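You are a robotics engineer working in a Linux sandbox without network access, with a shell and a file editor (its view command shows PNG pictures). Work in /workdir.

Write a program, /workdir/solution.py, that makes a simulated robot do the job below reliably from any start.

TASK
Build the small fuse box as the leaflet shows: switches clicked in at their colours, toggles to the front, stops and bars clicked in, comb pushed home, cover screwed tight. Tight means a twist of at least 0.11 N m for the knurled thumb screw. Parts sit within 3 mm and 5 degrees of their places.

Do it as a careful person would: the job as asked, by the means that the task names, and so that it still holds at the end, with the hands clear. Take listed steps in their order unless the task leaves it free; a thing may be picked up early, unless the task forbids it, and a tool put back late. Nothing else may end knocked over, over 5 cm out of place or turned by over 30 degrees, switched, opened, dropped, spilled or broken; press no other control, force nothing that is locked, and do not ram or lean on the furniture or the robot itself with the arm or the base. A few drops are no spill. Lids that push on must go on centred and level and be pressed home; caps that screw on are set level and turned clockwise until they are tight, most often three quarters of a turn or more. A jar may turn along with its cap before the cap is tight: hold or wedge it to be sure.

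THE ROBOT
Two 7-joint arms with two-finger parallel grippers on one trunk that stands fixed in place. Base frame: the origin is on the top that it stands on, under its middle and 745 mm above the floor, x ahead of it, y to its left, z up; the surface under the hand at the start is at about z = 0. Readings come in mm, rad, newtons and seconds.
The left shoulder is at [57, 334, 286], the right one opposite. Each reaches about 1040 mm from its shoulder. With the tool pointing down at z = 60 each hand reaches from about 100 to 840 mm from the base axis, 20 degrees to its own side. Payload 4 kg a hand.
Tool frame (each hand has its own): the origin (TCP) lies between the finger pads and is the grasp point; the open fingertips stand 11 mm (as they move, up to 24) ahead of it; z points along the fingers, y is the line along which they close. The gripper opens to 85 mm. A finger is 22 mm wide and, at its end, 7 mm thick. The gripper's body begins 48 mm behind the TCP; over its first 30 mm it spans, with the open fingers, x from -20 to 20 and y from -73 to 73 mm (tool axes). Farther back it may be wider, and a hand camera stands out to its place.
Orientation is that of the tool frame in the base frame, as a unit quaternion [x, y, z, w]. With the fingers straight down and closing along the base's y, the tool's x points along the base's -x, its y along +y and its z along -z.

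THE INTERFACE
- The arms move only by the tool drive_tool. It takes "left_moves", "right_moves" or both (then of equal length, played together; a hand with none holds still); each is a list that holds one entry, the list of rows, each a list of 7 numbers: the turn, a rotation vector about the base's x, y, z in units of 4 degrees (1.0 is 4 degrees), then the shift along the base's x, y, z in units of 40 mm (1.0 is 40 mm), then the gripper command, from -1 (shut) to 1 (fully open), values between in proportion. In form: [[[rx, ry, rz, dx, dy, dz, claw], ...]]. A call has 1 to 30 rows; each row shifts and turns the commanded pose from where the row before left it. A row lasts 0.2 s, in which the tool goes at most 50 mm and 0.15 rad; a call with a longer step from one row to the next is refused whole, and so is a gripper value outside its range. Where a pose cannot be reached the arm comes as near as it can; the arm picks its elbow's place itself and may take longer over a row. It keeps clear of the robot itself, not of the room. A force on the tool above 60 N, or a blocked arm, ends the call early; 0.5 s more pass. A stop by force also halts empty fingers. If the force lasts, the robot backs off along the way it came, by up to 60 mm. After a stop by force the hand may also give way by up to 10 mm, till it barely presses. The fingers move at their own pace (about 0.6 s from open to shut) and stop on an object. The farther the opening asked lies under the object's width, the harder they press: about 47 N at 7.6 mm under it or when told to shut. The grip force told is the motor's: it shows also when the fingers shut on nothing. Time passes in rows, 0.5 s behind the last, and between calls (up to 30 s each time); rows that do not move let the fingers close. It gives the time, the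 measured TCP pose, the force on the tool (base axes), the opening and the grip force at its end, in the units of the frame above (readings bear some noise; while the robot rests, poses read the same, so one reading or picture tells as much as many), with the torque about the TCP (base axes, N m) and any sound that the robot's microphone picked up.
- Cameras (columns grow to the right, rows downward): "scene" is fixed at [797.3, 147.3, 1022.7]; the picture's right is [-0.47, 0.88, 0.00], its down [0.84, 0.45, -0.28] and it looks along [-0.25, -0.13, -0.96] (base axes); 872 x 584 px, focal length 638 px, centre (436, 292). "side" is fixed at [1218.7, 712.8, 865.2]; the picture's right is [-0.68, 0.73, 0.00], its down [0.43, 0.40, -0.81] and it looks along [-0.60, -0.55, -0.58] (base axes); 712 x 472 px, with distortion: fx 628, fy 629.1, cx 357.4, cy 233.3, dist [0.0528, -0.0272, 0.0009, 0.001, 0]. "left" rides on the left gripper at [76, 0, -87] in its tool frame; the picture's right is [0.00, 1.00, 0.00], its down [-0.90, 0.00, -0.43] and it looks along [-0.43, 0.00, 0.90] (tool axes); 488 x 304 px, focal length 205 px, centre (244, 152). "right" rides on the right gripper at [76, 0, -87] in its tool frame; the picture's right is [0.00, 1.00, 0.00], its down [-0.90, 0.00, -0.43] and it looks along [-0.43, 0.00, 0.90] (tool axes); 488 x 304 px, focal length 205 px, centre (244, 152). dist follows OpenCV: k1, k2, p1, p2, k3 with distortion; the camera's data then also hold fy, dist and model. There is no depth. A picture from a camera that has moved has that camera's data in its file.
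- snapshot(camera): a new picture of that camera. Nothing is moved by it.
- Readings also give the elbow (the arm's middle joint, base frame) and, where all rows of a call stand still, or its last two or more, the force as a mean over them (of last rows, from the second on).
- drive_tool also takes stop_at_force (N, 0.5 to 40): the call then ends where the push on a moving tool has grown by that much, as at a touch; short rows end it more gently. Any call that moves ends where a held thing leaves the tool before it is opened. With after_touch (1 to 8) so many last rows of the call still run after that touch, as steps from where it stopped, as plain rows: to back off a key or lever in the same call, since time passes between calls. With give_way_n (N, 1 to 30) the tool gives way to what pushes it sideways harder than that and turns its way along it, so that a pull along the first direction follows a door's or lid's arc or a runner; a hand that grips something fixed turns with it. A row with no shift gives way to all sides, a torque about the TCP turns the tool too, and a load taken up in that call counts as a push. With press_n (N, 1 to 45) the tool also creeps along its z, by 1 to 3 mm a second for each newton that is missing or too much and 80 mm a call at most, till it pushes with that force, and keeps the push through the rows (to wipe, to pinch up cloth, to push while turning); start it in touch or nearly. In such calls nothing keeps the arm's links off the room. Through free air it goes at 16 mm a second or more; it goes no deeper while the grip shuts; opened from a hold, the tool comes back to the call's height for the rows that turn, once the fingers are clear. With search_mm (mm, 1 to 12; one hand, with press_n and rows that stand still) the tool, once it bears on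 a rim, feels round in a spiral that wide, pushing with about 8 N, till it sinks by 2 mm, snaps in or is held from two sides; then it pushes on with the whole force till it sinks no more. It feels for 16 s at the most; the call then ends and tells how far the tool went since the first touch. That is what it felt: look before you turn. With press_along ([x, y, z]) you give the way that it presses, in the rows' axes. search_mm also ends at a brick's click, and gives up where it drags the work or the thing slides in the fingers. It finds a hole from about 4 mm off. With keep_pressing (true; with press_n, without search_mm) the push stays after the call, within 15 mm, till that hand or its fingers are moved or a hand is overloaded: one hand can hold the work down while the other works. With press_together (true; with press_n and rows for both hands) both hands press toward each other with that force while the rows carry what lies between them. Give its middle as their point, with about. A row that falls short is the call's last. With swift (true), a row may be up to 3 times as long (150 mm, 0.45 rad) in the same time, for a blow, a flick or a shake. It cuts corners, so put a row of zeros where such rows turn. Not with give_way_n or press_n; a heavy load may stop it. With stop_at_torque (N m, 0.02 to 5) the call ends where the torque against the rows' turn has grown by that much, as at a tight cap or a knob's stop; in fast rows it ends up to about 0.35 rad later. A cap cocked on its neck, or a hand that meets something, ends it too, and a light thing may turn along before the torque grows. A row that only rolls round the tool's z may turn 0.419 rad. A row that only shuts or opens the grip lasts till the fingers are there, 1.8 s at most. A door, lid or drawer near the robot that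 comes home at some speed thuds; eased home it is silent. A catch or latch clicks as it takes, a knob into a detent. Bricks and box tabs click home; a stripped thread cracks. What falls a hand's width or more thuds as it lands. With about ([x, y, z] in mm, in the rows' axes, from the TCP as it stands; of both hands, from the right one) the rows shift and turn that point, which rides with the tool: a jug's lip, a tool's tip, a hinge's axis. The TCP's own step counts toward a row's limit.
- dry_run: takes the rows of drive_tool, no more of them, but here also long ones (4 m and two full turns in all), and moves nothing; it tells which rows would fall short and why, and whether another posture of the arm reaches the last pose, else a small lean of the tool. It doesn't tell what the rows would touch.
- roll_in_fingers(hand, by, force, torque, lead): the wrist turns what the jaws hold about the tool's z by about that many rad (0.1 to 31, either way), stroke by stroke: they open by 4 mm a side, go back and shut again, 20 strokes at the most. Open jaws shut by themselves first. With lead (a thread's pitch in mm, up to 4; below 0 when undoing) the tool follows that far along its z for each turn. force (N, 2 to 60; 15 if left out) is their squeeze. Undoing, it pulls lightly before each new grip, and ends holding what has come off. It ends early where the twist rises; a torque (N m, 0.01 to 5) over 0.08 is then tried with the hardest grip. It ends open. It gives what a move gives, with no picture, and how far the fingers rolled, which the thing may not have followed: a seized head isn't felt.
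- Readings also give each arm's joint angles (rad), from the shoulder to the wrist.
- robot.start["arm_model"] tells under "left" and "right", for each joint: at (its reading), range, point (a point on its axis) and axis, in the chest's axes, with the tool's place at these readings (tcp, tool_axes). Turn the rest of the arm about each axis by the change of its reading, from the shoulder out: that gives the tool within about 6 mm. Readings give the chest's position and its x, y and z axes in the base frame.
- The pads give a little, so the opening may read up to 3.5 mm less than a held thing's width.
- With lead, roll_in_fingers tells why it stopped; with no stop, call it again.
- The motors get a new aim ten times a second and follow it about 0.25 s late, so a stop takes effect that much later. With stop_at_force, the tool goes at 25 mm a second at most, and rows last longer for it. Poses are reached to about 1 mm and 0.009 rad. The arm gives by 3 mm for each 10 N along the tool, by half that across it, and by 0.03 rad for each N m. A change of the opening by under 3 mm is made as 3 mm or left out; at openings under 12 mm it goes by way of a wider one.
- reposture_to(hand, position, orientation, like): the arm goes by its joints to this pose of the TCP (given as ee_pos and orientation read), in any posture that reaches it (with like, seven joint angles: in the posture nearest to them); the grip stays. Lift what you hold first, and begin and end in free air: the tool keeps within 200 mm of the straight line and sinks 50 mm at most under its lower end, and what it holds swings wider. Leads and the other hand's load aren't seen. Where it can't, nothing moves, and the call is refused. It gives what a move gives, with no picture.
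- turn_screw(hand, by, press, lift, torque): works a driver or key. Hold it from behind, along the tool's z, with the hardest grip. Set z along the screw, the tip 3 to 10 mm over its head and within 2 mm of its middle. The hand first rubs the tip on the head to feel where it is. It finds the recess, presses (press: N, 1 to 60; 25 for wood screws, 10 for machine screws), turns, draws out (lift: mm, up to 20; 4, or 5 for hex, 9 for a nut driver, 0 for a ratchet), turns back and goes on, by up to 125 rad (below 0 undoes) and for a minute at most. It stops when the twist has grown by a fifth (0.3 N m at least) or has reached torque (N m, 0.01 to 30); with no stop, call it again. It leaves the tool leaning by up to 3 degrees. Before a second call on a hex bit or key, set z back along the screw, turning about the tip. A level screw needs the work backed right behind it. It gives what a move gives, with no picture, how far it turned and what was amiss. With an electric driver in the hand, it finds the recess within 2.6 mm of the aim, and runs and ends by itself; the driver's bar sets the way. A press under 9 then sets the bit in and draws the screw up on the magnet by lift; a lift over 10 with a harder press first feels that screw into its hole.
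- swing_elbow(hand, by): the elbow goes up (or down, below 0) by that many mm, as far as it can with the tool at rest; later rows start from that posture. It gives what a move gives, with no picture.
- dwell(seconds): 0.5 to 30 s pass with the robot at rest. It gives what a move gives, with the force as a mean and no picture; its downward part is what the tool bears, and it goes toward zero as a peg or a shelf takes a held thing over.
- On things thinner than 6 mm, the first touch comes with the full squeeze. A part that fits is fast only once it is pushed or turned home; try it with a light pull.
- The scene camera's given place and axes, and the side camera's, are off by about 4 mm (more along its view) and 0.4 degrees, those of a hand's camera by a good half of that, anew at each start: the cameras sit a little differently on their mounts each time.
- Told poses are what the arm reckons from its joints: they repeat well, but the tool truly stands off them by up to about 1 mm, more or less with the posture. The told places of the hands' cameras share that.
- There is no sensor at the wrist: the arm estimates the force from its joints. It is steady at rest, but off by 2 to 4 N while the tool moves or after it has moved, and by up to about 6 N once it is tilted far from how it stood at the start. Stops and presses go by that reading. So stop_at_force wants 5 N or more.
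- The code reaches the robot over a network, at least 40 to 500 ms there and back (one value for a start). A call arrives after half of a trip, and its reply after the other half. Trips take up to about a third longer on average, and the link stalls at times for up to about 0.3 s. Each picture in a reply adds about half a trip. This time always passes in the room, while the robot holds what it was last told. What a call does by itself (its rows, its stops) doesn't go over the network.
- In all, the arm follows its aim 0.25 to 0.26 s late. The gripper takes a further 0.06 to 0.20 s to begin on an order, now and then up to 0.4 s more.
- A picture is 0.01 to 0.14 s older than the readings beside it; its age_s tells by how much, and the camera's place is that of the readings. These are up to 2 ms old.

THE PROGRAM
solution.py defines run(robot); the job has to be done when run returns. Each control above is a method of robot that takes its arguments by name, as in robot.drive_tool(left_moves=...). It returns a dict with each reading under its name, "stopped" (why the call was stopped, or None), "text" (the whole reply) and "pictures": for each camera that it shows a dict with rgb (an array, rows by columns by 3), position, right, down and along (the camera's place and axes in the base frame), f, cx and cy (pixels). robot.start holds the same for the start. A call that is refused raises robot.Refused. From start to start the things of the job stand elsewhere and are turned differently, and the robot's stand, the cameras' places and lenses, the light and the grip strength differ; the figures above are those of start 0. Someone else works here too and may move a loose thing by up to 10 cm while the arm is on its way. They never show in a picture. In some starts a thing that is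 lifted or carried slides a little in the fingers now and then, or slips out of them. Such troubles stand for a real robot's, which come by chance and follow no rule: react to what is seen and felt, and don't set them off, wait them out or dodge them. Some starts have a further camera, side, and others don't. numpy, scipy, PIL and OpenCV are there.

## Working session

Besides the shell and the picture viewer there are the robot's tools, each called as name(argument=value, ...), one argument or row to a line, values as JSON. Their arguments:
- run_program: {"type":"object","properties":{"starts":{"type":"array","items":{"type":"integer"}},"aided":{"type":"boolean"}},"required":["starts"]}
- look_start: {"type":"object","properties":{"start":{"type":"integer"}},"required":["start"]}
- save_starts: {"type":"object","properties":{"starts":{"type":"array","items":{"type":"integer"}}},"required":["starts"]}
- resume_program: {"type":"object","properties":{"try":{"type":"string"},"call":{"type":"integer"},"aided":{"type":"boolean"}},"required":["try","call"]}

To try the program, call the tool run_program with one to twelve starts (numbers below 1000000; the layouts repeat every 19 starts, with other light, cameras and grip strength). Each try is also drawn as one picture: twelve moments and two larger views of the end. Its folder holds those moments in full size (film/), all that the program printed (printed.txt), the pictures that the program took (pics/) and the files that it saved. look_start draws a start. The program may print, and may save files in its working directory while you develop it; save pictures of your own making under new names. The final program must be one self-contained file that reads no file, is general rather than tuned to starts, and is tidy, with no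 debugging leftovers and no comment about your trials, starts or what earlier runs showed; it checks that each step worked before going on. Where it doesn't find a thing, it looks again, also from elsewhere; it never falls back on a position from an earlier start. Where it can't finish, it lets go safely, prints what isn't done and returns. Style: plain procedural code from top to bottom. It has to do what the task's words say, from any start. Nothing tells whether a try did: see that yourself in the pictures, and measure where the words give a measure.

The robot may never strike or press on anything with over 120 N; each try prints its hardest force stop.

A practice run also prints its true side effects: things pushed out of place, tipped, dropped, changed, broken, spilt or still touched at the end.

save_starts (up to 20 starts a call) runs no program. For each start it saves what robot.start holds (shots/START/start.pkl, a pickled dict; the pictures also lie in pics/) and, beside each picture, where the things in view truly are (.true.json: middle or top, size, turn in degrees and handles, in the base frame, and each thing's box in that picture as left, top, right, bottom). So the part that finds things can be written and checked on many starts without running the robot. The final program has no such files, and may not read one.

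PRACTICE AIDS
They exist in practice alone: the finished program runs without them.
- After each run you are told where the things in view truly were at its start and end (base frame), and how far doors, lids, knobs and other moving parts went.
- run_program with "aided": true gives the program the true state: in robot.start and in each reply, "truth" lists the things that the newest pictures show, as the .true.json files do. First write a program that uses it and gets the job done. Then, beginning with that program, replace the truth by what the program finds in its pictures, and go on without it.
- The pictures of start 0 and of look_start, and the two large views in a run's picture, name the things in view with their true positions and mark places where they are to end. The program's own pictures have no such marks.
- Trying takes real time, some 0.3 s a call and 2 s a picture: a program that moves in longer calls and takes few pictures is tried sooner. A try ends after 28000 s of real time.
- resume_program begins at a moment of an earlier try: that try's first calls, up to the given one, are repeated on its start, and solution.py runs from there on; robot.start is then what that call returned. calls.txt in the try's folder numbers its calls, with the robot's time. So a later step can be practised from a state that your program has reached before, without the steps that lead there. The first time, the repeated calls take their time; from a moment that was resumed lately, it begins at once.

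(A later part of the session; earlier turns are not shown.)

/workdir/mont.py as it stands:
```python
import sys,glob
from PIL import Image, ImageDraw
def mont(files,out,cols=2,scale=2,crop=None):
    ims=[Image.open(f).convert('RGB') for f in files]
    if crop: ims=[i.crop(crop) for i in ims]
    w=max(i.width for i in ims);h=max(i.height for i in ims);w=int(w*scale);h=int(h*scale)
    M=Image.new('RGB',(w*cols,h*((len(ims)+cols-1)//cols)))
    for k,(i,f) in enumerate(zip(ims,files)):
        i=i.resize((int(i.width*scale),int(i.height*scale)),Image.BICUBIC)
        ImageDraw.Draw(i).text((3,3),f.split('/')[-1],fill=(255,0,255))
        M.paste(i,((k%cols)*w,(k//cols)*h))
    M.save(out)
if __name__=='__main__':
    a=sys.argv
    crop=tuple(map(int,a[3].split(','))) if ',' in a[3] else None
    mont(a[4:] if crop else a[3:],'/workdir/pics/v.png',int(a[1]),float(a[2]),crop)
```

```bash
mkdir -p /workdir/dev && cd /workdir && cat > dev/lib0.py <<'E'
"""early dev helpers"""
import numpy as np, pickle
from scipy.spatial.transform import Rotation as Rot
np.set_printoptions(precision=2, suppress=True, linewidth=160)
S = {}
G = {'left': 1.0, 'right': 1.0}
LOG = []
def rv(v): return Rot.from_rotvec(v).as_matrix()
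def rz(d): return rv([0, 0, np.radians(d)])
def ry(d): return rv([0, np.radians(d), 0])
def rx(d): return rv([np.radians(d), 0, 0])
def logr(R): return Rot.from_matrix(R).as_rotvec()
DOWN = np.diag([-1., 1, -1])
def pose(yaw, tilt=0, roll=0): return rz(yaw) @ ry(-tilt) @ rx(roll) @ DOWN
def init(r):
    global robot
    robot = r; S.update(r.start)
    import json,os
    if 'arm_model' not in S: S['arm_model'] = pickle.load(open('/workdir/shots/0/start.pkl','rb'))['arm_model']
def call(name, **kw):
    r = getattr(robot, name)(**kw)
    S.update(r)
    if 'left_ee_pos' in r: LOG.append({k: v for k, v in r.items() if k != 'pictures'})
    return r
def P(h): return np.array(S[h+'_ee_pos'])
def Rm(h): return Rot.from_quat(S[h+'_orientation']).as_matrix()
def Q(h): return np.array(S[h+'_joint angles'])
def F(h): return np.array(S[h+'_wrist_force'])
def rows_to(h, p, R, g, step=45, ang=0.14):
    p0, R0 = P(h), Rm(h)
    ax = np.cross(R0[:, 2], R[:, 2]); s = np.linalg.norm(ax)
    sw = ax/max(s, 1e-9)*np.arctan2(s, R0[:, 2] @ R[:, 2])
    tw = logr((rv(sw) @ R0).T @ R)[2]
    q7 = Q(h)[6]
    sh = np.array([57, 334 if h == 'left' else -334])
    az = lambda x: np.arctan2(*(x[:2]-sh)[::-1])
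    pred = lambda t: q7 - t + -(az(np.array(p))-az(p0))
    tw = min([tw, tw-2*np.pi, tw+2*np.pi], key=lambda t: abs(t)+100*max(0, abs(pred(t))-2.95))
    d = np.array(p)-p0
    n = int(max(np.linalg.norm(d)/step, np.hypot(np.linalg.norm(sw), tw)/ang))+1
    rows = []; A = R0
    for i in range(1, n+1):
        B = rv(sw*i/n) @ R0 @ rv([0, 0, tw*i/n])
        rows.append(list(np.degrees(logr(B @ A.T))/4)+list(d/40/n)+[g]); A = B
    return rows
def go(h, p=None, R=None, g=None, step=45, **kw):
    if g is not None: G[h] = g
    p = P(h) if p is None else np.array(p, float); R = Rm(h) if R is None else R
    rows = rows_to(h, p, R, G[h], step)
    for i in range(0, len(rows), 30):
        r = call('drive_tool', **{h+'_moves': [rows[i:i+30]]}, **kw)
        if r['stopped']: break
    e = P(h)-p
    if not kw and (r['stopped'] or np.linalg.norm(e) > 3): print('SHORT', h, p, P(h), r['stopped'], Q(h))
    return r
def w2g(w): return float(np.clip(w/42.5-1, -1, 1))
def grip(h, w):
    G[h] = w2g(w)
    return call('drive_tool', **{h+'_moves': [[[0, 0, 0, 0, 0, 0, G[h]]]]})
def look(h, target, dist, yaw, tilt, roll=0, safe=160):
    R = pose(yaw, tilt, roll)
    p = np.array(target) - dist*R @ [-0.25, 0, 0.968] - R @ [76, 0, -87]
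    if P(h)[2] < safe: go(h, [*P(h)[:2], safe])
    go(h, [p[0], p[1], max(p[2], safe)], R)
    if p[2] < safe: go(h, p, R)
    return call('snapshot', camera=h)
def brief(h, tag=''):
    t = S['text']
    extra = [l for l in t.split('\n') if not l.startswith(('left', 'right', 'chest', 'clock', 'truth'))]
    print(tag, f't={S["clock"]}', P(h), 'F', F(h), 'T', S[h+'_ft_torque'], 'w', S[h+'_grip_width'], S[h+'_finger_force'], extra)
E
cat > solution.py <<'E'
import sys; sys.path.insert(0, '/workdir/dev')
from lib0 import *
def run(robot):
    init(robot)
    go('left', [400, 400, 300], pose(0))
    for a in [([443, -60, 30], 200, 0, -14.5), ([443, -60, 30], 200, -180, -14.5), ([500, -60, 35], 160, -270, 40), ([380, -60, 25], 150, -180, -14.5),
      ([554, -395, 16], 150, -180, -14.5), ([554, -395, 16], 170, -270, 35), ([554, -395, 16], 170, 0, 35), ([560, -265, 20], 170, -180, 30), ([560, -265, 20], 150, -180, -14.5),
      ([407, -350, 60], 200, -180, -14.5), ([407, -350, 50], 230, -180, 25), ([407, -350, 50], 230, -270, 35)]:
        look('right', *a)
    go('right', [400, -400, 300], pose(-90))
    for a in [([467, 175, 60], 170, 0, -14.5), ([467, 175, 50], 190, -180, 25), ([467, 290, 35], 190, -90, 40), ([350, 315, 45], 170, -90, 45),
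      ([555, 210, 20], 150, -180, -14.5), ([555, 155, 20], 170, -180, 25), ([467, 315, 25], 160, -180, 20), ([550, 270, 20], 160, -90, 35), ([350, 215, 45], 180, 0, 35)]:
        look('left', *a)
    go('left', [400, 400, 300], pose(-90))
    pickle.dump(LOG, open('log.pkl', 'wb'))
E
```

```text
(no output)
```

run_program(
  starts=[15],
)

```text
start 15: the program ran to its end; ended at 123 s after 78 calls; force stops 0; side effects: none; picture: runs/007_start15/film.png
truly, at the start (base frame, mm): fuse box base middle [443.0, -60.0, 46.0], turned 90.0 degrees; busbar comb middle [554.0, -395.0, 16.0], turned 90.0 degrees; fuse box cover middle [407.0, -350.0, 43.0], turned 90.0 degrees; main switch middle [467.0, 175.0, 46.0], turned 90.0 degrees; earth trip middle [467.0, 243.0, 46.0], turned 90.0 degrees; orange breaker middle [350.0, 115.0, 46.0], turned 90.0 degrees; yellow breaker middle [350.0, 165.0, 46.0], turned 90.0 degrees; yellow breaker middle [467.0, 115.0, 46.0], turned 90.0 degrees; orange breaker middle [350.0, 265.0, 46.0], turned 90.0 degrees; purple breaker middle [350.0, 215.0, 46.0], turned 90.0 degrees; purple breaker middle [350.0, 315.0, 46.0], turned 90.0 degrees; rail end stop middle [446.0, 315.0, 26.0], turned 180.0 degrees; rail end stop middle [488.0, 315.0, 26.0], turned 180.0 degrees; neutral bar middle [555.0, 155.0, 20.0], turned 90.0 degrees; earth bar middle [546.0, 280.0, 16.0], turned 93.0 degrees; knurled thumb screw middle [560.0, -270.0, 22.0], turned 148.0 degrees
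truly, at the end (base frame, mm): fuse box base middle [443.0, -60.0, 46.0], turned 90.0 degrees; busbar comb middle [555.0, -395.0, 16.0], turned 90.0 degrees; fuse box cover middle [407.0, -350.0, 43.0], turned 90.0 degrees; main switch middle [467.0, 175.0, 46.0], turned 90.0 degrees; earth trip middle [467.0, 243.0, 46.0], turned 90.0 degrees; orange breaker middle [350.0, 115.0, 46.0], turned 90.0 degrees; yellow breaker middle [350.0, 165.0, 46.0], turned 90.0 degrees; yellow breaker middle [467.0, 115.0, 46.0], turned 90.0 degrees; orange breaker middle [350.0, 265.0, 46.0], turned 90.0 degrees; purple breaker middle [350.0, 215.0, 46.0], turned 90.0 degrees; purple breaker middle [350.0, 315.0, 46.0], turned 90.0 degrees; rail end stop middle [446.0, 315.0, 26.0], turned -180.0 degrees; rail end stop middle [488.0, 315.0, 26.0], turned -180.0 degrees; neutral bar middle [555.0, 155.0, 20.0], turned 90.0 degrees; earth bar middle [546.0, 280.0, 16.0], turned 93.0 degrees; knurled thumb screw middle [560.0, -270.0, 22.0], turned 148.0 degrees
SHORT right [ 502.15 -395.     62.71] [ 503.6 -395.    71.9] None [-0.1   0.54  0.11  2.1  -0.42  0.27  0.58]
SHORT right [ 503.6 -395.   160. ] [ 501.8 -395.3  149.7] None [ 0.02  0.38  0.26  2.02 -0.3   0.53  0.46]
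SHORT right [ 508.15 -265.     66.71] [ 509.4 -265.9   70.6] None [ 0.35  0.56  0.24  2.07 -0.26  0.28  0.07]
SHORT right [ 509.4 -265.9  160. ] [ 507.7 -264.8  155.8] None [ 0.43  0.38  0.34  1.99 -0.17  0.55  0.  ]
SHORT left [518.85 175.   160.  ] [419.6 357.8 273.5] None [-0.78  1.22 -2.15  1.74  1.03  2.04  3.06]
SHORT left [518.85 175.   126.7 ] [418.9 355.9 272.4] None [-0.78  1.22 -2.15  1.74  1.03  2.04  3.06]
SHORT left [482.13 175.   160.  ] [418.  354.1 271.2] None [-0.78  1.22 -2.15  1.75  1.03  2.04  3.07]
SHORT left [482.13 175.   149.88] [417.8 353.1 271.6] None [-0.77  1.22 -2.15  1.75  1.03  2.04  3.07]
SHORT left [467.   330.47 160.  ] [417.7 351.3 266.8] None [-0.77  1.25 -2.17  1.76  1.04  2.05  3.06]
SHORT left [467.   330.47 127.56] [419.2 349.7 262.3] None [-0.76  1.28 -2.19  1.77  1.05  2.05  3.06]
SHORT left [350.   346.16 160.  ] [412.  348.6 252.9] None [-0.78  1.35 -2.26  1.81  1.06  2.05  3.06]
SHORT left [350.   346.16 123.53] [405.7 347.  241.9] None [-0.8   1.41 -2.3   1.85  1.06  2.05  3.06]
SHORT left [503.15 210.   160.  ] [405.4 346.  240.5] None [-0.8   1.42 -2.31  1.86  1.06  2.05  3.06]
SHORT left [503.15 210.    66.71] [405.1 344.9 240.6] None [-0.79  1.42 -2.31  1.86  1.06  2.04  3.06]
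SHORT left [557.42 155.   160.  ] [405.4 343.3 239.4] None [-0.79  1.41 -2.3   1.87  1.07  2.04  3.06]
SHORT left [557.42 155.   104.45] [404.9 341.3 238.4] None [-0.78  1.41 -2.3   1.87  1.07  2.04  3.06]
SHORT left [456.39 315.   160.  ] [404.4 340.4 238.7] None [-0.78  1.41 -2.3   1.87  1.07  2.04  3.06]
SHORT left [456.39 315.   101.1 ] [404.  339.5 237.3] None [-0.78  1.42 -2.3   1.87  1.07  2.04  3.07]
SHORT left [550.   279.44 160.  ] [405.7 337.6 236.5] None [-0.77  1.43 -2.31  1.87  1.07  2.05  3.06]
SHORT left [550.   279.44  96.25] [407.7 335.2 233.7] None [-0.77  1.44 -2.31  1.88  1.08  2.04  3.06]
SHORT left [325.35 215.   160.  ] [406.1 333.7 232.8] None [-0.76  1.44 -2.31  1.89  1.09  2.05  3.06]
SHORT left [325.35 215.   134.24] [404.1 331.1 232. ] None [-0.75  1.44 -2.31  1.9   1.09  2.05  3.06]
SHORT left [400. 400. 300.] [402.9 331.8 232.7] None [-0.75  1.43 -2.32  1.9   1.08  2.05  3.06]
```

```bash
cd /workdir && cat > dev/kin.py <<'E'
import numpy as np
from scipy.spatial.transform import Rotation as Rot
def rot(v):
    v=np.asarray(v,float); a=np.linalg.norm(v)
    if a<1e-12: return np.eye(3)
    x,y,z=v/a; K=np.array([[0,-z,y],[z,0,-x],[-y,x,0]])
    return np.eye(3)+np.sin(a)*K+(1-np.cos(a))*K@K
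def fk(m,chest,q):
    R=np.eye(3);t=np.array(chest,float);pts=[];axs=[]
    for p,a,q0,qi in zip(m['point'],m['axis'],m['at'],q):
        p=np.array(p);a=np.array(a);a=a/np.linalg.norm(a)
        pts.append(R@p+t);axs.append(R@a)
        D=rot(a*(qi-q0)); t=t+R@(p-D@p);R=R@D
    return R@np.array(m['tcp'])+t,R@np.array(m['tool_axes']).T,np.array(pts),np.array(axs)
E
cat > /tmp/a.py <<'E'
import sys;sys.path.insert(0,'/workdir/dev')
from kin import *
import pickle
np.set_printoptions(precision=2, suppress=True, linewidth=160)
st=pickle.load(open('/workdir/shots/15/start.pkl','rb'))
L=pickle.load(open('/workdir/runs/007_start15/log.pkl','rb'))
last=None
for r in L:
    h='right';q=np.array(r[h+'_joint angles'])
    if last is not None and np.abs(q-last).max()<0.02: continue
    last=q
    p,R,pts,axs=fk(st['arm_model'][h],st['chest position'],q)
    Rr=Rot.from_quat(r[h+'_orientation']).as_matrix()
    S,E,W=pts[1],pts[3],pts[5]
    u=(W-S)/np.linalg.norm(W-S); up=np.array([0,0,1])-u*u[2];up/=np.linalg.norm(up);e=E-S;e-=u*(e@u)
    psi=np.arctan2(np.cross(up,e)@u,up@e)
    print(np.array(r[h+'_ee_pos']),'err',(p-r[h+'_ee_pos']).round(1),np.degrees(Rot.from_matrix(R@Rr.T).magnitude()).round(2),q,'psi',np.degrees(psi).round(),'z',Rr[:,2])
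E
python3 /tmp/a.py; python3 mont.py 2 2 $(ls runs/007_start15/pics/*right.png | tail -12 | sed -n '3p;5p;6p;8p;10p;11p')
```

```text
[ 442.4 -125.8  288.4] err [ 0.6 -0.4  0.1] 0.16 [ 0.06  0.38 -0.62  1.52  0.23  1.31  2.44] psi 16.0 z [ 0.  0. -1.]
[495.6 -60.2 160.9] err [-0.3  0.  -0.6] 0.1 [ 0.21  0.84 -0.56  1.21  0.26  1.4   2.41] psi 25.0 z [-0.25 -0.   -0.97]
[494.1 -59.8 125.7] err [-0.3 -0.1 -0.4] 0.11 [ 0.21  0.88 -0.56  1.25  0.28  1.32  2.41] psi 25.0 z [-0.25 -0.   -0.97]
[494.1 -60.4 160.6] err [0.1 0.1 0.1] 0.12 [ 0.21  0.84 -0.57  1.21  0.27  1.39  2.41] psi 26.0 z [-0.25 -0.   -0.97]
[390.5 -59.8 160.6] err [-1.   0.5  0. ] 0.15 [ 1.11  0.36  0.38  2.    0.07  0.62 -0.82] psi -8.0 z [ 0.25 -0.   -0.97]
[391.2 -60.3 126.3] err [-0.5 -0.5 -0.2] 0.13 [ 1.09  0.43  0.36  2.04  0.06  0.51 -0.81] psi -9.0 z [ 0.25 -0.   -0.97]
[391.1 -59.7 160.4] err [ 0.1 -0.8 -0.3] 0.15 [ 1.1   0.36  0.38  2.    0.07  0.61 -0.82] psi -8.0 z [ 0.25  0.   -0.97]
[499.9 -77.  159.4] err [-0.3  0.5  0.5] 0.05 [ 0.26  0.6   0.2   1.83 -1.06  0.98 -0.92] psi -6.0 z [-0.    0.64 -0.76]
[500.9 -75.8 110.9] err [-0.9  0.5  0.2] 0.09 [ 0.23  0.7   0.16  1.86 -1.14  0.91 -0.8 ] psi -5.0 z [-0.    0.64 -0.76]
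[500.6 -75.8 160.1] err [0.5 0.8 0.6] 0.15 [ 0.26  0.6   0.19  1.83 -1.05  0.98 -0.93] psi -6.0 z [-0.    0.64 -0.77]
[328.1 -60.2 159.8] err [-0.4  0.4 -0.2] 0.1 [ 1.26  0.28  0.38  2.13  0.17  0.59 -1.04] psi -6.0 z [ 0.25  0.01 -0.97]
[327.6 -60.6  72. ] err [-0.4 -0.2 -0.5] 0.1 [ 1.21  0.5   0.34  2.22  0.13  0.29 -1.04] psi -9.0 z [ 0.25 -0.   -0.97]
[327.6 -59.8 160. ] err [-0.2 -0.2 -0. ] 0.06 [ 1.25  0.29  0.37  2.12  0.16  0.6  -1.03] psi -6.0 z [ 0.25 -0.   -0.97]
[ 502.8 -394.   160.4] err [-0.5  0.4 -0.2] 0.05 [ 0.05  0.36  0.29  2.   -0.28  0.56  0.43] psi -6.0 z [ 0.25 -0.   -0.97]
[ 503.6 -395.    71.9] err [-0.4  0.1 -0.7] 0.14 [-0.1   0.54  0.11  2.1  -0.42  0.27  0.58] psi -3.0 z [ 0.26  0.   -0.97]
[ 501.8 -395.3  149.7] err [ 0.5  0.4 -0. ] 0.13 [ 0.02  0.38  0.26  2.02 -0.3   0.53  0.46] psi -5.0 z [ 0.25  0.   -0.97]
[ 553.6 -411.9  160.6] err [-0.4 -0.7 -0.3] 0.13 [-0.25  0.81  0.43  1.38 -0.79  1.5  -0.68] psi -17.0 z [-0.01  0.57 -0.82]
[ 553.9 -412.3   98.7] err [-0.3  0.1  0. ] 0.15 [-0.27  0.89  0.41  1.43 -0.83  1.38 -0.6 ] psi -17.0 z [ 0.    0.58 -0.82]
[ 553.9 -413.2  159.6] err [ 0.1  0.1 -0. ] 0.13 [-0.26  0.8   0.42  1.39 -0.79  1.48 -0.68] psi -17.0 z [ 0.    0.57 -0.82]
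[ 537.4 -394.5  160.2] err [-0.2 -0.  -0.5] 0.11 [ 0.31  0.39  0.67  2.27 -1.74  0.39 -1.26] psi -15.0 z [ 0.58 -0.   -0.82]
[ 536.9 -395.4   98.4] err [ 0.2 -0.2 -0.1] 0.06 [ 0.34  0.62  0.77  2.33 -2.1   0.61 -0.95] psi -24.0 z [ 0.57  0.   -0.82]
[ 536.9 -394.9  160.5] err [-0.   0.6 -0.2] 0.11 [ 0.26  0.38  0.61  2.26 -1.73  0.36 -1.27] psi -13.0 z [ 0.57  0.   -0.82]
[ 570.8 -265.7  160.1] err [-0.1 -0.1 -0.1] 0.14 [ 0.17  1.04  0.22  0.77 -0.2   1.87 -0.01] psi -10.0 z [-0.5   0.   -0.87]
[ 569.8 -265.5  103.2] err [-0.6 -0.3 -0. ] 0.06 [ 0.18  1.09  0.24  0.84 -0.22  1.75  0.01] psi -11.0 z [-0.5   0.   -0.87]
[ 569.6 -265.3  160.3] err [-0.  -0.4  0.4] 0.13 [ 0.17  1.03  0.24  0.78 -0.21  1.87 -0.  ] psi -11.0 z [-0.5   0.   -0.87]
[ 508.5 -264.9  159.8] err [-0.5  0.2 -0.1] 0.16 [ 0.43  0.38  0.34  1.98 -0.17  0.57  0.01] psi -7.0 z [ 0.25  0.   -0.97]
[ 509.4 -265.9   70.6] err [ 0.1 -0.4 -0.2] 0.07 [ 0.35  0.56  0.24  2.07 -0.26  0.28  0.07] psi -7.0 z [ 0.25 -0.01 -0.97]
[ 507.7 -264.8  155.8] err [ 0.  -0.5  0.3] 0.12 [ 0.43  0.38  0.34  1.99 -0.17  0.55  0.  ] psi -7.0 z [ 0.25 -0.   -0.97]
[ 355.3 -349.1  160.6] err [-0.2 -0.5 -0.4] 0.12 [ 0.26  0.04  0.38  2.43 -0.12  0.41  0.21] psi -1.0 z [ 0.26  0.   -0.97]
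[ 447.3 -350.7  181.1] err [-0.3 -0.4 -0.3] 0.16 [ 0.11  0.64  0.26  1.49 -0.1   1.47  0.16] psi -9.0 z [-0.42 -0.   -0.91]
[ 406.9 -413.6  170.7] err [0.6 0.2 0.4] 0.07 [-0.3   0.56  0.51  1.85 -0.69  1.36 -0.42] psi -15.0 z [ 0.01  0.57 -0.82]
[ 399.7 -399.4  300.2] err [ 0.1  0.3 -0. ] 0.03 [-0.2   0.11  0.    1.77  0.    1.26  1.78] psi 0.0 z [ 0.01 -0.   -1.  ]
```

View /workdir/pics/v.png

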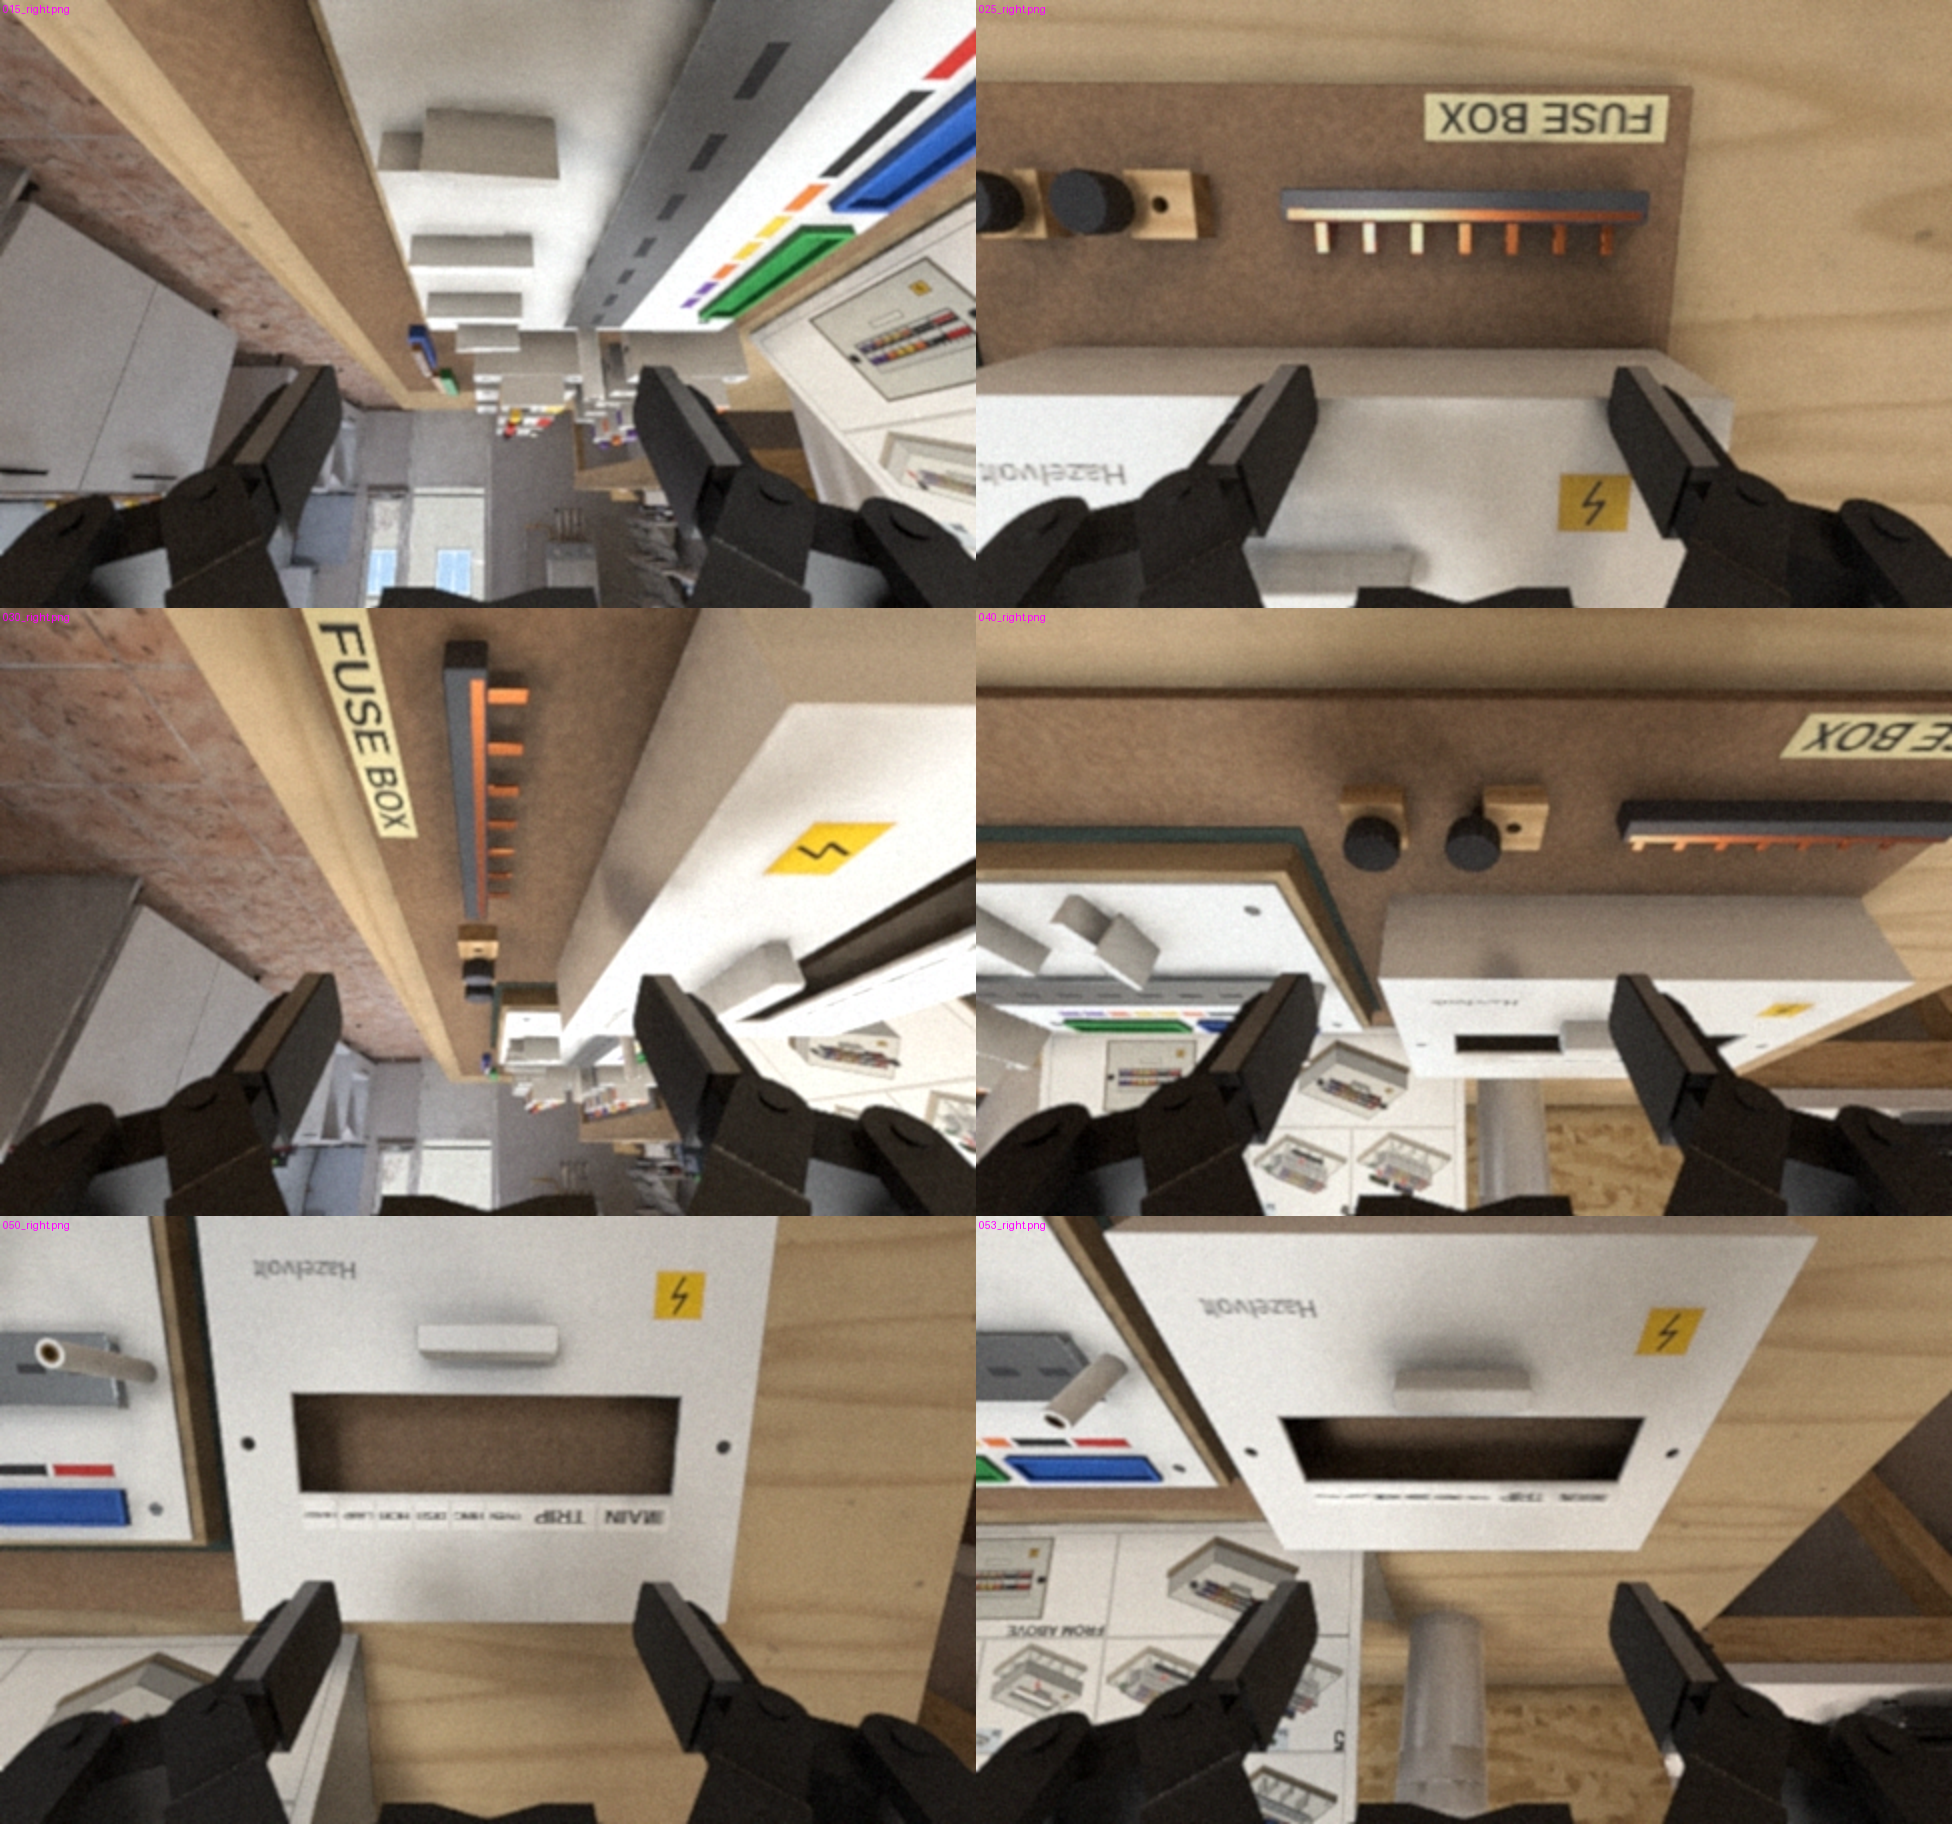

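```bash
cd /workdir && python3 - <<'E'
import cv2,numpy as np,pickle
from PIL import Image
ims=[]
for s in [15,34,0,1,2,3,20,21,22,23,24,25]:
    d=pickle.load(open(f'shots/{s}/start.pkl','rb'))
    a=d['pictures']['right']['rgb'].copy()
    a=(255*(a/255.)**0.6).astype(np.uint8)
    for y in (183,232,294): a[y,::3]=(255,0,255)
    for x in (40,165,322,448): a[150::3,x]=(255,0,255)
    cv2.putText(a,str(s),(230,250),0,0.6,(0,255,0),2)
    ims.append(a[150:])
M=np.vstack([np.hstack(ims[i:i+3]) for i in range(0,12,3)])
Image.fromarray(M).save('pics/v.png')
# straightness of table edge in start 34
im=np.array(Image.open('runs/005_start34/pics/006_right.png').convert('RGB')).astype(float).mean(2)
g=cv2.Sobel(cv2.GaussianBlur(im,(0,0),1),cv2.CV_64F,0,1)
for x in range(135,350,20):
    c=-g[78:92,x-3:x+4].mean(1);i=c.argmax();print(x,round(78+i+0.5*(c[i-1]-c[i+1])/(c[i-1]-2*c[i]+c[i+1]),2),end='; ')
E
```

```text
135 84.32; 155 83.94; 175 79.91; 195 81.7; 215 80.16; 235 79.17; 255 79.87; 275 80.88; 295 81.54; 315 82.72; 335 83.85; 
```

View /workdir/pics/v.png

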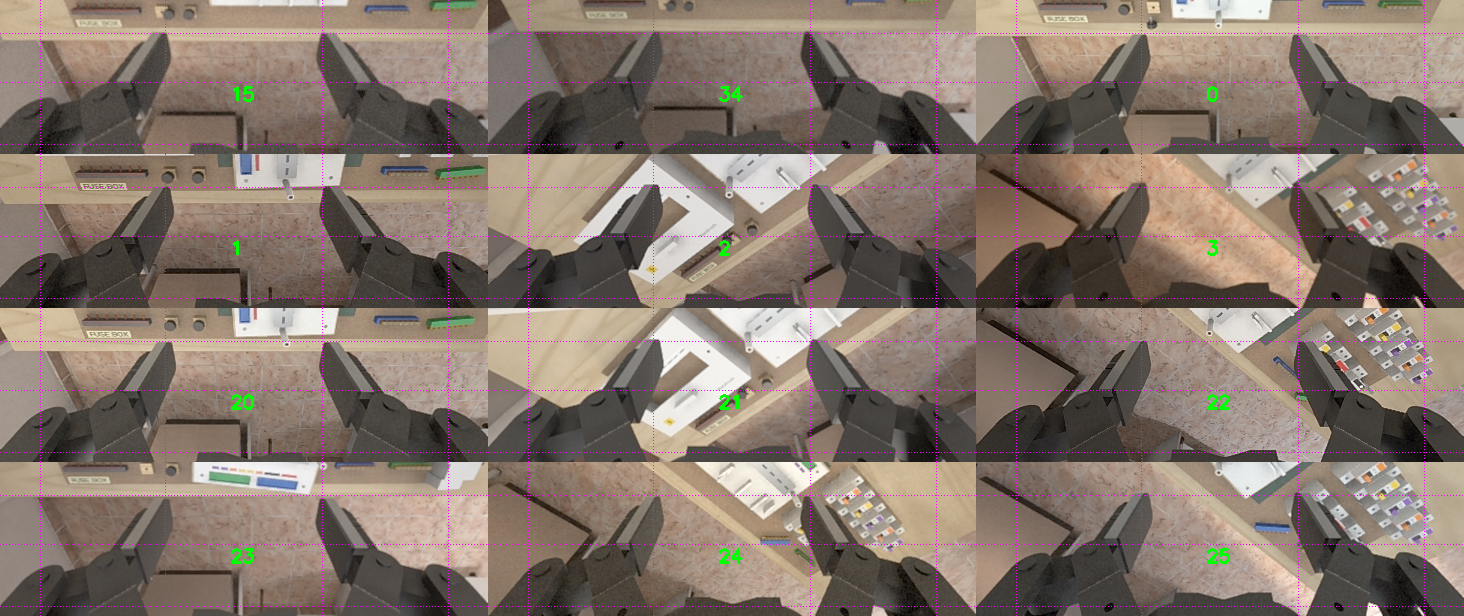

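```bash
mkdir -p /workdir/src && cd /workdir
cat > src/10_geometry.py <<'E'
# ---------------------------------------------------------------- geometry

def turn(vector):
    """Rotation matrix of a rotation vector."""
    return cv2.Rodrigues(np.asarray(vector, float).reshape(3, 1))[0]


def turn_vector(matrix):
    return Rotation.from_matrix(matrix[:3, :3]).as_rotvec()


def pose_of(matrix=None, place=(0, 0, 0)):
    pose = np.eye(4)
    if matrix is not None:
        pose[:3, :3] = matrix
    pose[:3, 3] = place
    return pose


def shift(x=0.0, y=0.0, z=0.0):
    return pose_of(None, (x, y, z))


def about_x(degrees):
    return pose_of(turn([np.radians(degrees), 0, 0]))


def about_y(degrees):
    return pose_of(turn([0, np.radians(degrees), 0]))


def about_z(degrees):
    return pose_of(turn([0, 0, np.radians(degrees)]))


def inverse(pose):
    back = pose[:3, :3].T
    return pose_of(back, -back @ pose[:3, 3])


def apply(pose, points):
    return np.asarray(points, float) @ pose[:3, :3].T + pose[:3, 3]


def unit(vector):
    return vector / np.maximum(np.linalg.norm(vector, axis=-1, keepdims=True), 1e-12)


def placed(pose, place):
    """The same orientation at another place."""
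    return pose_of(pose[:3, :3], place)


def raised(pose, height):
    """The same pose at another height."""
    return placed(pose, (pose[0, 3], pose[1, 3], height))


def gap_between(a, b):
    """Distance in mm and angle in degrees between two poses."""
    angle = np.linalg.norm(turn_vector(a[:3, :3] @ b[:3, :3].T))
    return np.linalg.norm(a[:3, 3] - b[:3, 3]), np.degrees(angle)


def heading(vector):
    return np.degrees(np.arctan2(vector[1], vector[0]))


POINT_DOWN = about_y(180)
E
cat > src/20_arm.py <<'E'
# ---------------------------------------------------------------- the arms

HANDS = ("left", "right")
OPEN = 85.0
JOINT_MARGIN = 0.12
LEAST_ELBOW_BEND = 0.3

state = SimpleNamespace()


def command(name, **arguments):
    """One call of the robot; its readings are kept."""
    reply = getattr(state.robot, name)(**arguments)
    state.readings.update(reply)
    return reply


def tool(hand):
    matrix = Rotation.from_quat(state.readings[hand + "_orientation"]).as_matrix()
    return pose_of(matrix, state.readings[hand + "_ee_pos"])


def joints(hand):
    return np.array(state.readings[hand + "_joint angles"])


def force(hand):
    return np.array(state.readings[hand + "_wrist_force"])


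def opening(hand):
    return state.readings[hand + "_grip_width"]


def other(hand):
    return "left" if hand == "right" else "right"


def chain(hand, angles):
    """Tool pose, joint points and joint axes of an arm at these joint angles."""
    model = state.arms[hand]
    matrix, offset = np.eye(3), state.chest
    points, axes = [], []
    for point, axis, change in zip(model["point"], model["axis"], angles - model["at"]):
        points.append(matrix @ point + offset)
        axes.append(matrix @ axis)
        matrix = matrix @ turn(axis * change)
        offset = points[-1] - matrix @ point
    pose = pose_of(matrix @ model["tool_axes"].T, matrix @ model["tcp"] + offset)
    return pose, np.array(points), np.array(axes)


def follow(hand, angles, poses):
    """Joint angles after following the poses, and the least room left to any limit (rad)."""
    low, high = state.arms[hand]["range"].T.copy()
    low[3] = LEAST_ELBOW_BEND - JOINT_MARGIN
    room = np.inf
    for goal in poses:
        for _ in range(12):
            pose, points, axes = chain(hand, angles)
            error = np.r_[(goal[:3, 3] - pose[:3, 3]) / 400, turn_vector(goal @ inverse(pose))]
            if np.abs(error).max() < 0.004:
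                break
            jacobian = np.c_[np.cross(axes, pose[:3, 3] - points) / 400, axes].T
            step = jacobian.T @ np.linalg.solve(jacobian @ jacobian.T + 1e-4 * np.eye(6), error)
            angles = angles + step * min(1, 0.4 / np.abs(step).max())
        else:
            return angles, -1.0
        room = min(room, (angles - low).min(), (high - angles).min())
        if room < 0:
            break
    return angles, room


def between(start, goal, laps=0, step=45.0, turn_step=0.14):
    """Poses on the straight way to the goal, with so many further laps about the tool's axis."""
    axis = np.cross(start[:3, 2], goal[:3, 2])
    swing = unit(axis) * np.arctan2(np.linalg.norm(axis), start[:3, 2] @ goal[:3, 2])
    twist = turn_vector((turn(swing) @ start[:3, :3]).T @ goal[:3, :3])[2] + 2 * np.pi * laps
    way = goal[:3, 3] - start[:3, 3]
    count = int(max(np.linalg.norm(way) / step, np.hypot(np.linalg.norm(swing), twist) / turn_step)) + 1
    return [pose_of(turn(swing * part) @ start[:3, :3] @ turn([0, 0, twist * part]), start[:3, 3] + way * part)
            for part in np.arange(1, count + 1) / count]


def best_laps(hand, angles, start, goal):
    """The way round that keeps the joints off their limits: laps, end angles and room."""
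    twist = turn_vector(start[:3, :3].T @ goal[:3, :3])[2]
    best = None
    for laps in (0, -1 if twist > 0 else 1):
        end, room = follow(hand, angles, between(start, goal, laps, 120, 0.5))
        if best is None or room > best[2]:
            best = laps, end, room
        if room > JOINT_MARGIN:
            break
    return best


def drive(hand, poses, width=None, **options):
    """Play the poses as rows. Gives the last reply."""
    if width is not None:
        state.width[hand] = width
    claw = float(np.clip(2 * state.width[hand] / OPEN - 1, -1, 1))
    for first in range(0, len(poses), 30):
        rows, last = [], state.aim[hand]
        for pose in poses[first:first + 30]:
            rotation = np.degrees(turn_vector(pose[:3, :3] @ last[:3, :3].T)) / 4
            rows.append([*map(float, rotation), *map(float, (pose[:3, 3] - last[:3, 3]) / 40), claw])
            last = pose
        reply = command("drive_tool", **{hand + "_moves": [rows]}, **options)
        state.aim[hand] = tool(hand) if reply["stopped"] or "press_n" in options else last
        if reply["stopped"]:
            break
    return reply


def move(hand, *goals, width=None, step=45.0, **options):
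    """Go straight from one goal to the next."""
    poses, start, angles = [], state.aim[hand], joints(hand)
    for goal in goals:
        laps, angles, _ = best_laps(hand, angles, start, goal)
        poses += between(start, goal, laps, step)
        start = goal
    return drive(hand, poses, width, **options)


def set_fingers(hand, width):
    return drive(hand, [state.aim[hand]], width)


def take_over(robot):
    start = robot.start
    state.robot, state.readings = robot, dict(start)
    state.chest = np.array(start["chest position"], float)
    state.arms = {hand: {key: np.array(value, float) for key, value in start["arm_model"][hand].items()}
                  for hand in HANDS}
    for model in state.arms.values():
        model["axis"] = unit(model["axis"])
    state.aim = {hand: tool(hand) for hand in HANDS}
    state.width = {hand: OPEN for hand in HANDS}
E
cat > src/00_head.py <<'E'
"""Builds the small fuse box as its leaflet shows."""

from types import SimpleNamespace

import cv2
import numpy as np
from scipy.spatial.transform import Rotation

E
cat > dev/L.py <<'E'
"""loads all src files into one namespace, with dev helpers"""
import glob,os,pickle,sys,json
for _f in sorted(glob.glob('/workdir/src/*.py')):
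    exec(compile(open(_f).read(),_f,'exec'),globals())
np.set_printoptions(precision=2, suppress=True, linewidth=170)
def hp(yaw,tilt=0,p=(0,0,0),roll=0): return shift(*p)@about_z(yaw)@about_y(-tilt)@about_x(roll)@POINT_DOWN
def brief(h, tag=''):
    S=state.readings
    extra = [l[:200] for l in S['text'].split('\n') if not l.startswith(('left', 'right', 'chest', 'clock', 'truth'))]
    print(tag, f't={S["clock"]}', tool(h)[:3,3], 'err',tool(h)[:3,3]-state.aim[h][:3,3], 'F', force(h), 'T', S[h+'_ft_torque'], 'w', S[h+'_grip_width'], S[h+'_finger_force'], extra)
def dlook(h,target,dist,yaw,tilt,safe=170,roll=0):
    R=hp(yaw,tilt,roll=roll)
    p=np.array(target)-dist*R[:3,:3]@[-0.25,0,0.968]-R[:3,:3]@[76,0,-87]
    T=placed(R,p); a=state.aim[h]
    move(h,raised(a,max(safe,a[2,3])),raised(T,max(safe,p[2])),T)
    e=tool(h)[:3,3]-p
    print('look',h,p.round(),'err',e,np.degrees(turn_vector(tool(h)@inverse(T))))
    return command('snapshot',camera=h)
E
cat > solution.py <<'E'
import sys; sys.path.insert(0, '/workdir/dev')
from L import *
def run(robot):
    take_over(robot)
    move('right', hp(0,0,(400,-400,300)))
    for a in [([467, 175, 60], 170, 0, -14.5), ([467, 175, 50], 200, 180, 25), ([467, 290, 35], 200, 270, 40), ([350, 315, 45], 180, 270, 45),
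      ([555, 210, 20], 200, 180, -14.5), ([555, 155, 20], 190, 180, 25), ([467, 315, 25], 160, 180, 20), ([550, 270, 20], 160, 270, 35), ([350, 215, 45], 190, 0, 35), ([467, 243, 60], 170, 180, -14.5)]:
        dlook('left', *a)
    # small steps
    h='left'
    move(h, hp(180,0,(450,200,200))); brief(h)
    for d in [(0.3,0,0),(0.3,0,0),(0.3,0,0),(0,0.5,0),(0,0.5,0),(0,0,-0.5),(0,0,-0.5),(-5,0,0),(5,0,0),(0,0,-30),(0,0,30),(0,0,0),(0,0,0)]:
        move(h, shift(*d)@state.aim[h]); print(d, tool(h)[:3,3]-state.aim[h][:3,3], np.degrees(turn_vector(tool(h)@inverse(state.aim[h]))), force(h))
    # look at the right gripper with the left camera
    C = pose_of(np.array([[0,1,0],[-.902,0,-.431],[-.431,0,.902]]).T,(76,0,-87))
    cam = pose_of(np.array([[-1,0,0],[0,-.5,-.866],[0,-.866,.5]]).T*[1,1,1],(0,0,0))
    move(h, hp(270,55,(450,60,255))); brief(h)
    for yaw,w in [(-90,85),(-90,45),(-90,10),(-180,45),(0,45)]:
        move('right', hp(yaw,0,(450,-100,230)), width=w); brief('right')
        command('snapshot',camera='left')
E
```

```text
(no output)
```

run_program(
  starts=[15],
)

```text
start 15: the program ran to its end; ended at 110 s after 51 calls; force stops 0; side effects: none; picture: runs/008_start15/film.png
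truly, at the start (base frame, mm): fuse box base middle [443.0, -60.0, 46.0], turned 90.0 degrees; busbar comb middle [554.0, -395.0, 16.0], turned 90.0 degrees; fuse box cover middle [407.0, -350.0, 43.0], turned 90.0 degrees; main switch middle [467.0, 175.0, 46.0], turned 90.0 degrees; earth trip middle [467.0, 243.0, 46.0], turned 90.0 degrees; orange breaker middle [350.0, 115.0, 46.0], turned 90.0 degrees; yellow breaker middle [350.0, 165.0, 46.0], turned 90.0 degrees; yellow breaker middle [467.0, 115.0, 46.0], turned 90.0 degrees; orange breaker middle [350.0, 265.0, 46.0], turned 90.0 degrees; purple breaker middle [350.0, 215.0, 46.0], turned 90.0 degrees; purple breaker middle [350.0, 315.0, 46.0], turned 90.0 degrees; rail end stop middle [446.0, 315.0, 26.0], turned 180.0 degrees; rail end stop middle [488.0, 315.0, 26.0], turned 180.0 degrees; neutral bar middle [555.0, 155.0, 20.0], turned 90.0 degrees; earth bar middle [546.0, 280.0, 16.0], turned 93.0 degrees; knurled thumb screw middle [560.0, -270.0, 22.0], turned 148.0 degrees
truly, at the end (base frame, mm): fuse box base middle [443.0, -60.0, 46.0], turned 90.0 degrees; busbar comb middle [554.0, -395.0, 16.0], turned 90.0 degrees; fuse box cover middle [407.0, -350.0, 43.0], turned 90.0 degrees; main switch middle [467.0, 175.0, 46.0], turned 90.0 degrees; earth trip middle [467.0, 243.0, 46.0], turned 90.0 degrees; orange breaker middle [350.0, 115.0, 46.0], turned 90.0 degrees; yellow breaker middle [350.0, 165.0, 46.0], turned 90.0 degrees; yellow breaker middle [467.0, 115.0, 46.0], turned 90.0 degrees; orange breaker middle [350.0, 265.0, 46.0], turned 90.0 degrees; purple breaker middle [350.0, 215.0, 46.0], turned 90.0 degrees; purple breaker middle [350.0, 315.0, 46.0], turned 90.0 degrees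; rail end stop middle [446.0, 315.0, 26.0], turned 180.0 degrees; rail end stop middle [488.0, 315.0, 26.0], turned 180.0 degrees; neutral bar middle [555.0, 155.0, 20.0], turned 90.0 degrees; earth bar middle [546.0, 280.0, 16.0], turned 93.0 degrees; knurled thumb screw middle [560.0, -270.0, 22.0], turned 148.0 degrees
look left [519. 175. 127.] err [0.15 1.   0.9 ] [ 0.01 -0.02  0.11]
look left [488. 175. 158.] err [0.31 0.4  0.9 ] [-0.14 -0.04 -0.09]
look left [467. 339. 133.] err [0.4  0.2  0.23] [-0.28 -0.02  0.18]
look left [350. 355. 129.] err [ 0.4  -0.47  0.59] [ 0.03 -0.17 -0.19]
look left [503. 210. 117.] err [0.16 0.8  0.71] [-0.01 -0.09  0.11]
look left [570. 155. 120.] err [-0.03  0.7  -0.18] [-0.2   0.18  0.16]
look left [456. 315. 101.] err [0.11 0.6  0.6 ] [-0.09  0.15  0.13]
look left [550. 279.  96.] err [0.7  0.36 0.05] [-0.23  0.11 -0.2 ]
look left [318. 215. 141.] err [63.45 17.   16.26] [-107.4   -19.85  142.75]
look left [415. 243. 127.] err [-10.25  -8.8   61.2 ] [ 25.41 -23.12 -35.  ]
 t=65.6 [439.5 191.8 262.2] err [-10.5  -8.2  62.2] F [1.3 0.3 0.1] T [-0.15, 0.02, -0.05] w 85.3 0.0 []
(0.3, 0, 0) [-10.1  -8.7  61.8] [ 16.06 -23.03 -40.28] [0.9 2.5 0. ]
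(0.3, 0, 0) [-10.4  -8.7  61.7] [ 16.06 -23.03 -40.28] [0.8 2.5 0. ]
(0.3, 0, 0) [-10.7  -8.7  61.7] [ 16.06 -23.03 -40.28] [0.7 2.4 0. ]
(0, 0.5, 0) [-10.4  -8.1  61.6] [ 16.06 -23.03 -40.28] [-0.6  1.3 -0.8]
(0, 0.5, 0) [-10.4  -8.6  61.6] [ 16.06 -23.03 -40.28] [-0.6  1.3 -0.6]
(0, 0, -0.5) [-10.4  -8.6  62.1] [ 16.06 -23.03 -40.28] [-0.4  1.7 -0.8]
(0, 0, -0.5) [-10.5  -8.6  61.5] [ 16.06 -23.03 -40.28] [ 0.5  1.6 -0.8]
(-5, 0, 0) [-10.1  -8.6  61.3] [ 16.06 -23.03 -40.28] [ 2.6  0.7 -0.5]
(5, 0, 0) [-10.2  -8.8  61.4] [ 15.95 -23.04 -40.28] [1.9 2.  0.8]
(0, 0, -30) [-10.6  -8.3  61.9] [ 16.08 -23.05 -40.43] [1.  0.3 0.8]
(0, 0, 30) [-10.7  -8.9  62. ] [ 15.96 -23.05 -40.43] [ 2.1  2.9 -1.7]
(0, 0, 0) [-10.6  -9.   61.7] [ 16.06 -23.03 -40.28] [ 1.8  2.9 -1.7]
(0, 0, 0) [-10.6  -9.   61.7] [ 16.06 -23.03 -40.28] [ 1.9  3.  -1.5]
 t=85.1 [439.9  51.1 317.1] err [-10.1  -8.9  62.1] F [-0.1  0.7  0.5] T [-0.06, 0.06, -0.01] w 85.3 0.1 []
 t=93.8 [ 453.1 -100.5  230. ] err [ 3.1 -0.5  0. ] F [-0.4 -0.9  0.1] T [0.03, 0.03, 0.09] w 85.3 0.1 []
 t=96.1 [ 453.1 -100.9  230.4] err [ 3.1 -0.9  0.4] F [-0.3 -0.9  0.2] T [0.04, 0.02, 0.07] w 45.2 0.1 []
 t=98.3 [ 453.1 -100.9  230.4] err [ 3.1 -0.9  0.4] F [-0.2 -0.6  0.3] T [0.01, 0.03, 0.07] w 9.9 0.1 []
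 t=102.4 [ 452.6 -101.   230.7] err [ 2.6 -1.   0.7] F [ 0.1  0.9 -0.6] T [-0.09, 0.06, -0.09] w 45.2 0.1 []
 t=108.7 [ 452.6 -101.   230.4] err [ 2.6 -1.   0.4] F [-1.5  1.5  0.1] T [-0.08, -0.12, -0.07] w 45.2 0.0 []
```

```bash
cd /workdir && ls runs/008_start15/pics/*left.png | tr '\n' ' ' | sed 's#runs/008_start15/pics/##g'; python3 mont.py 2 2 $(ls runs/008_start15/pics/*left.png | sed -n '2p;3p;4p;5p;6p;7p;8p;9p')
```

```text
000_left.png 006_left.png 009_left.png 011_left.png 014_left.png 017_left.png 019_left.png 022_left.png 024_left.png 029_left.png 034_left.png 057_left.png 059_left.png 062_left.png 064_left.png 067_left.png 
```

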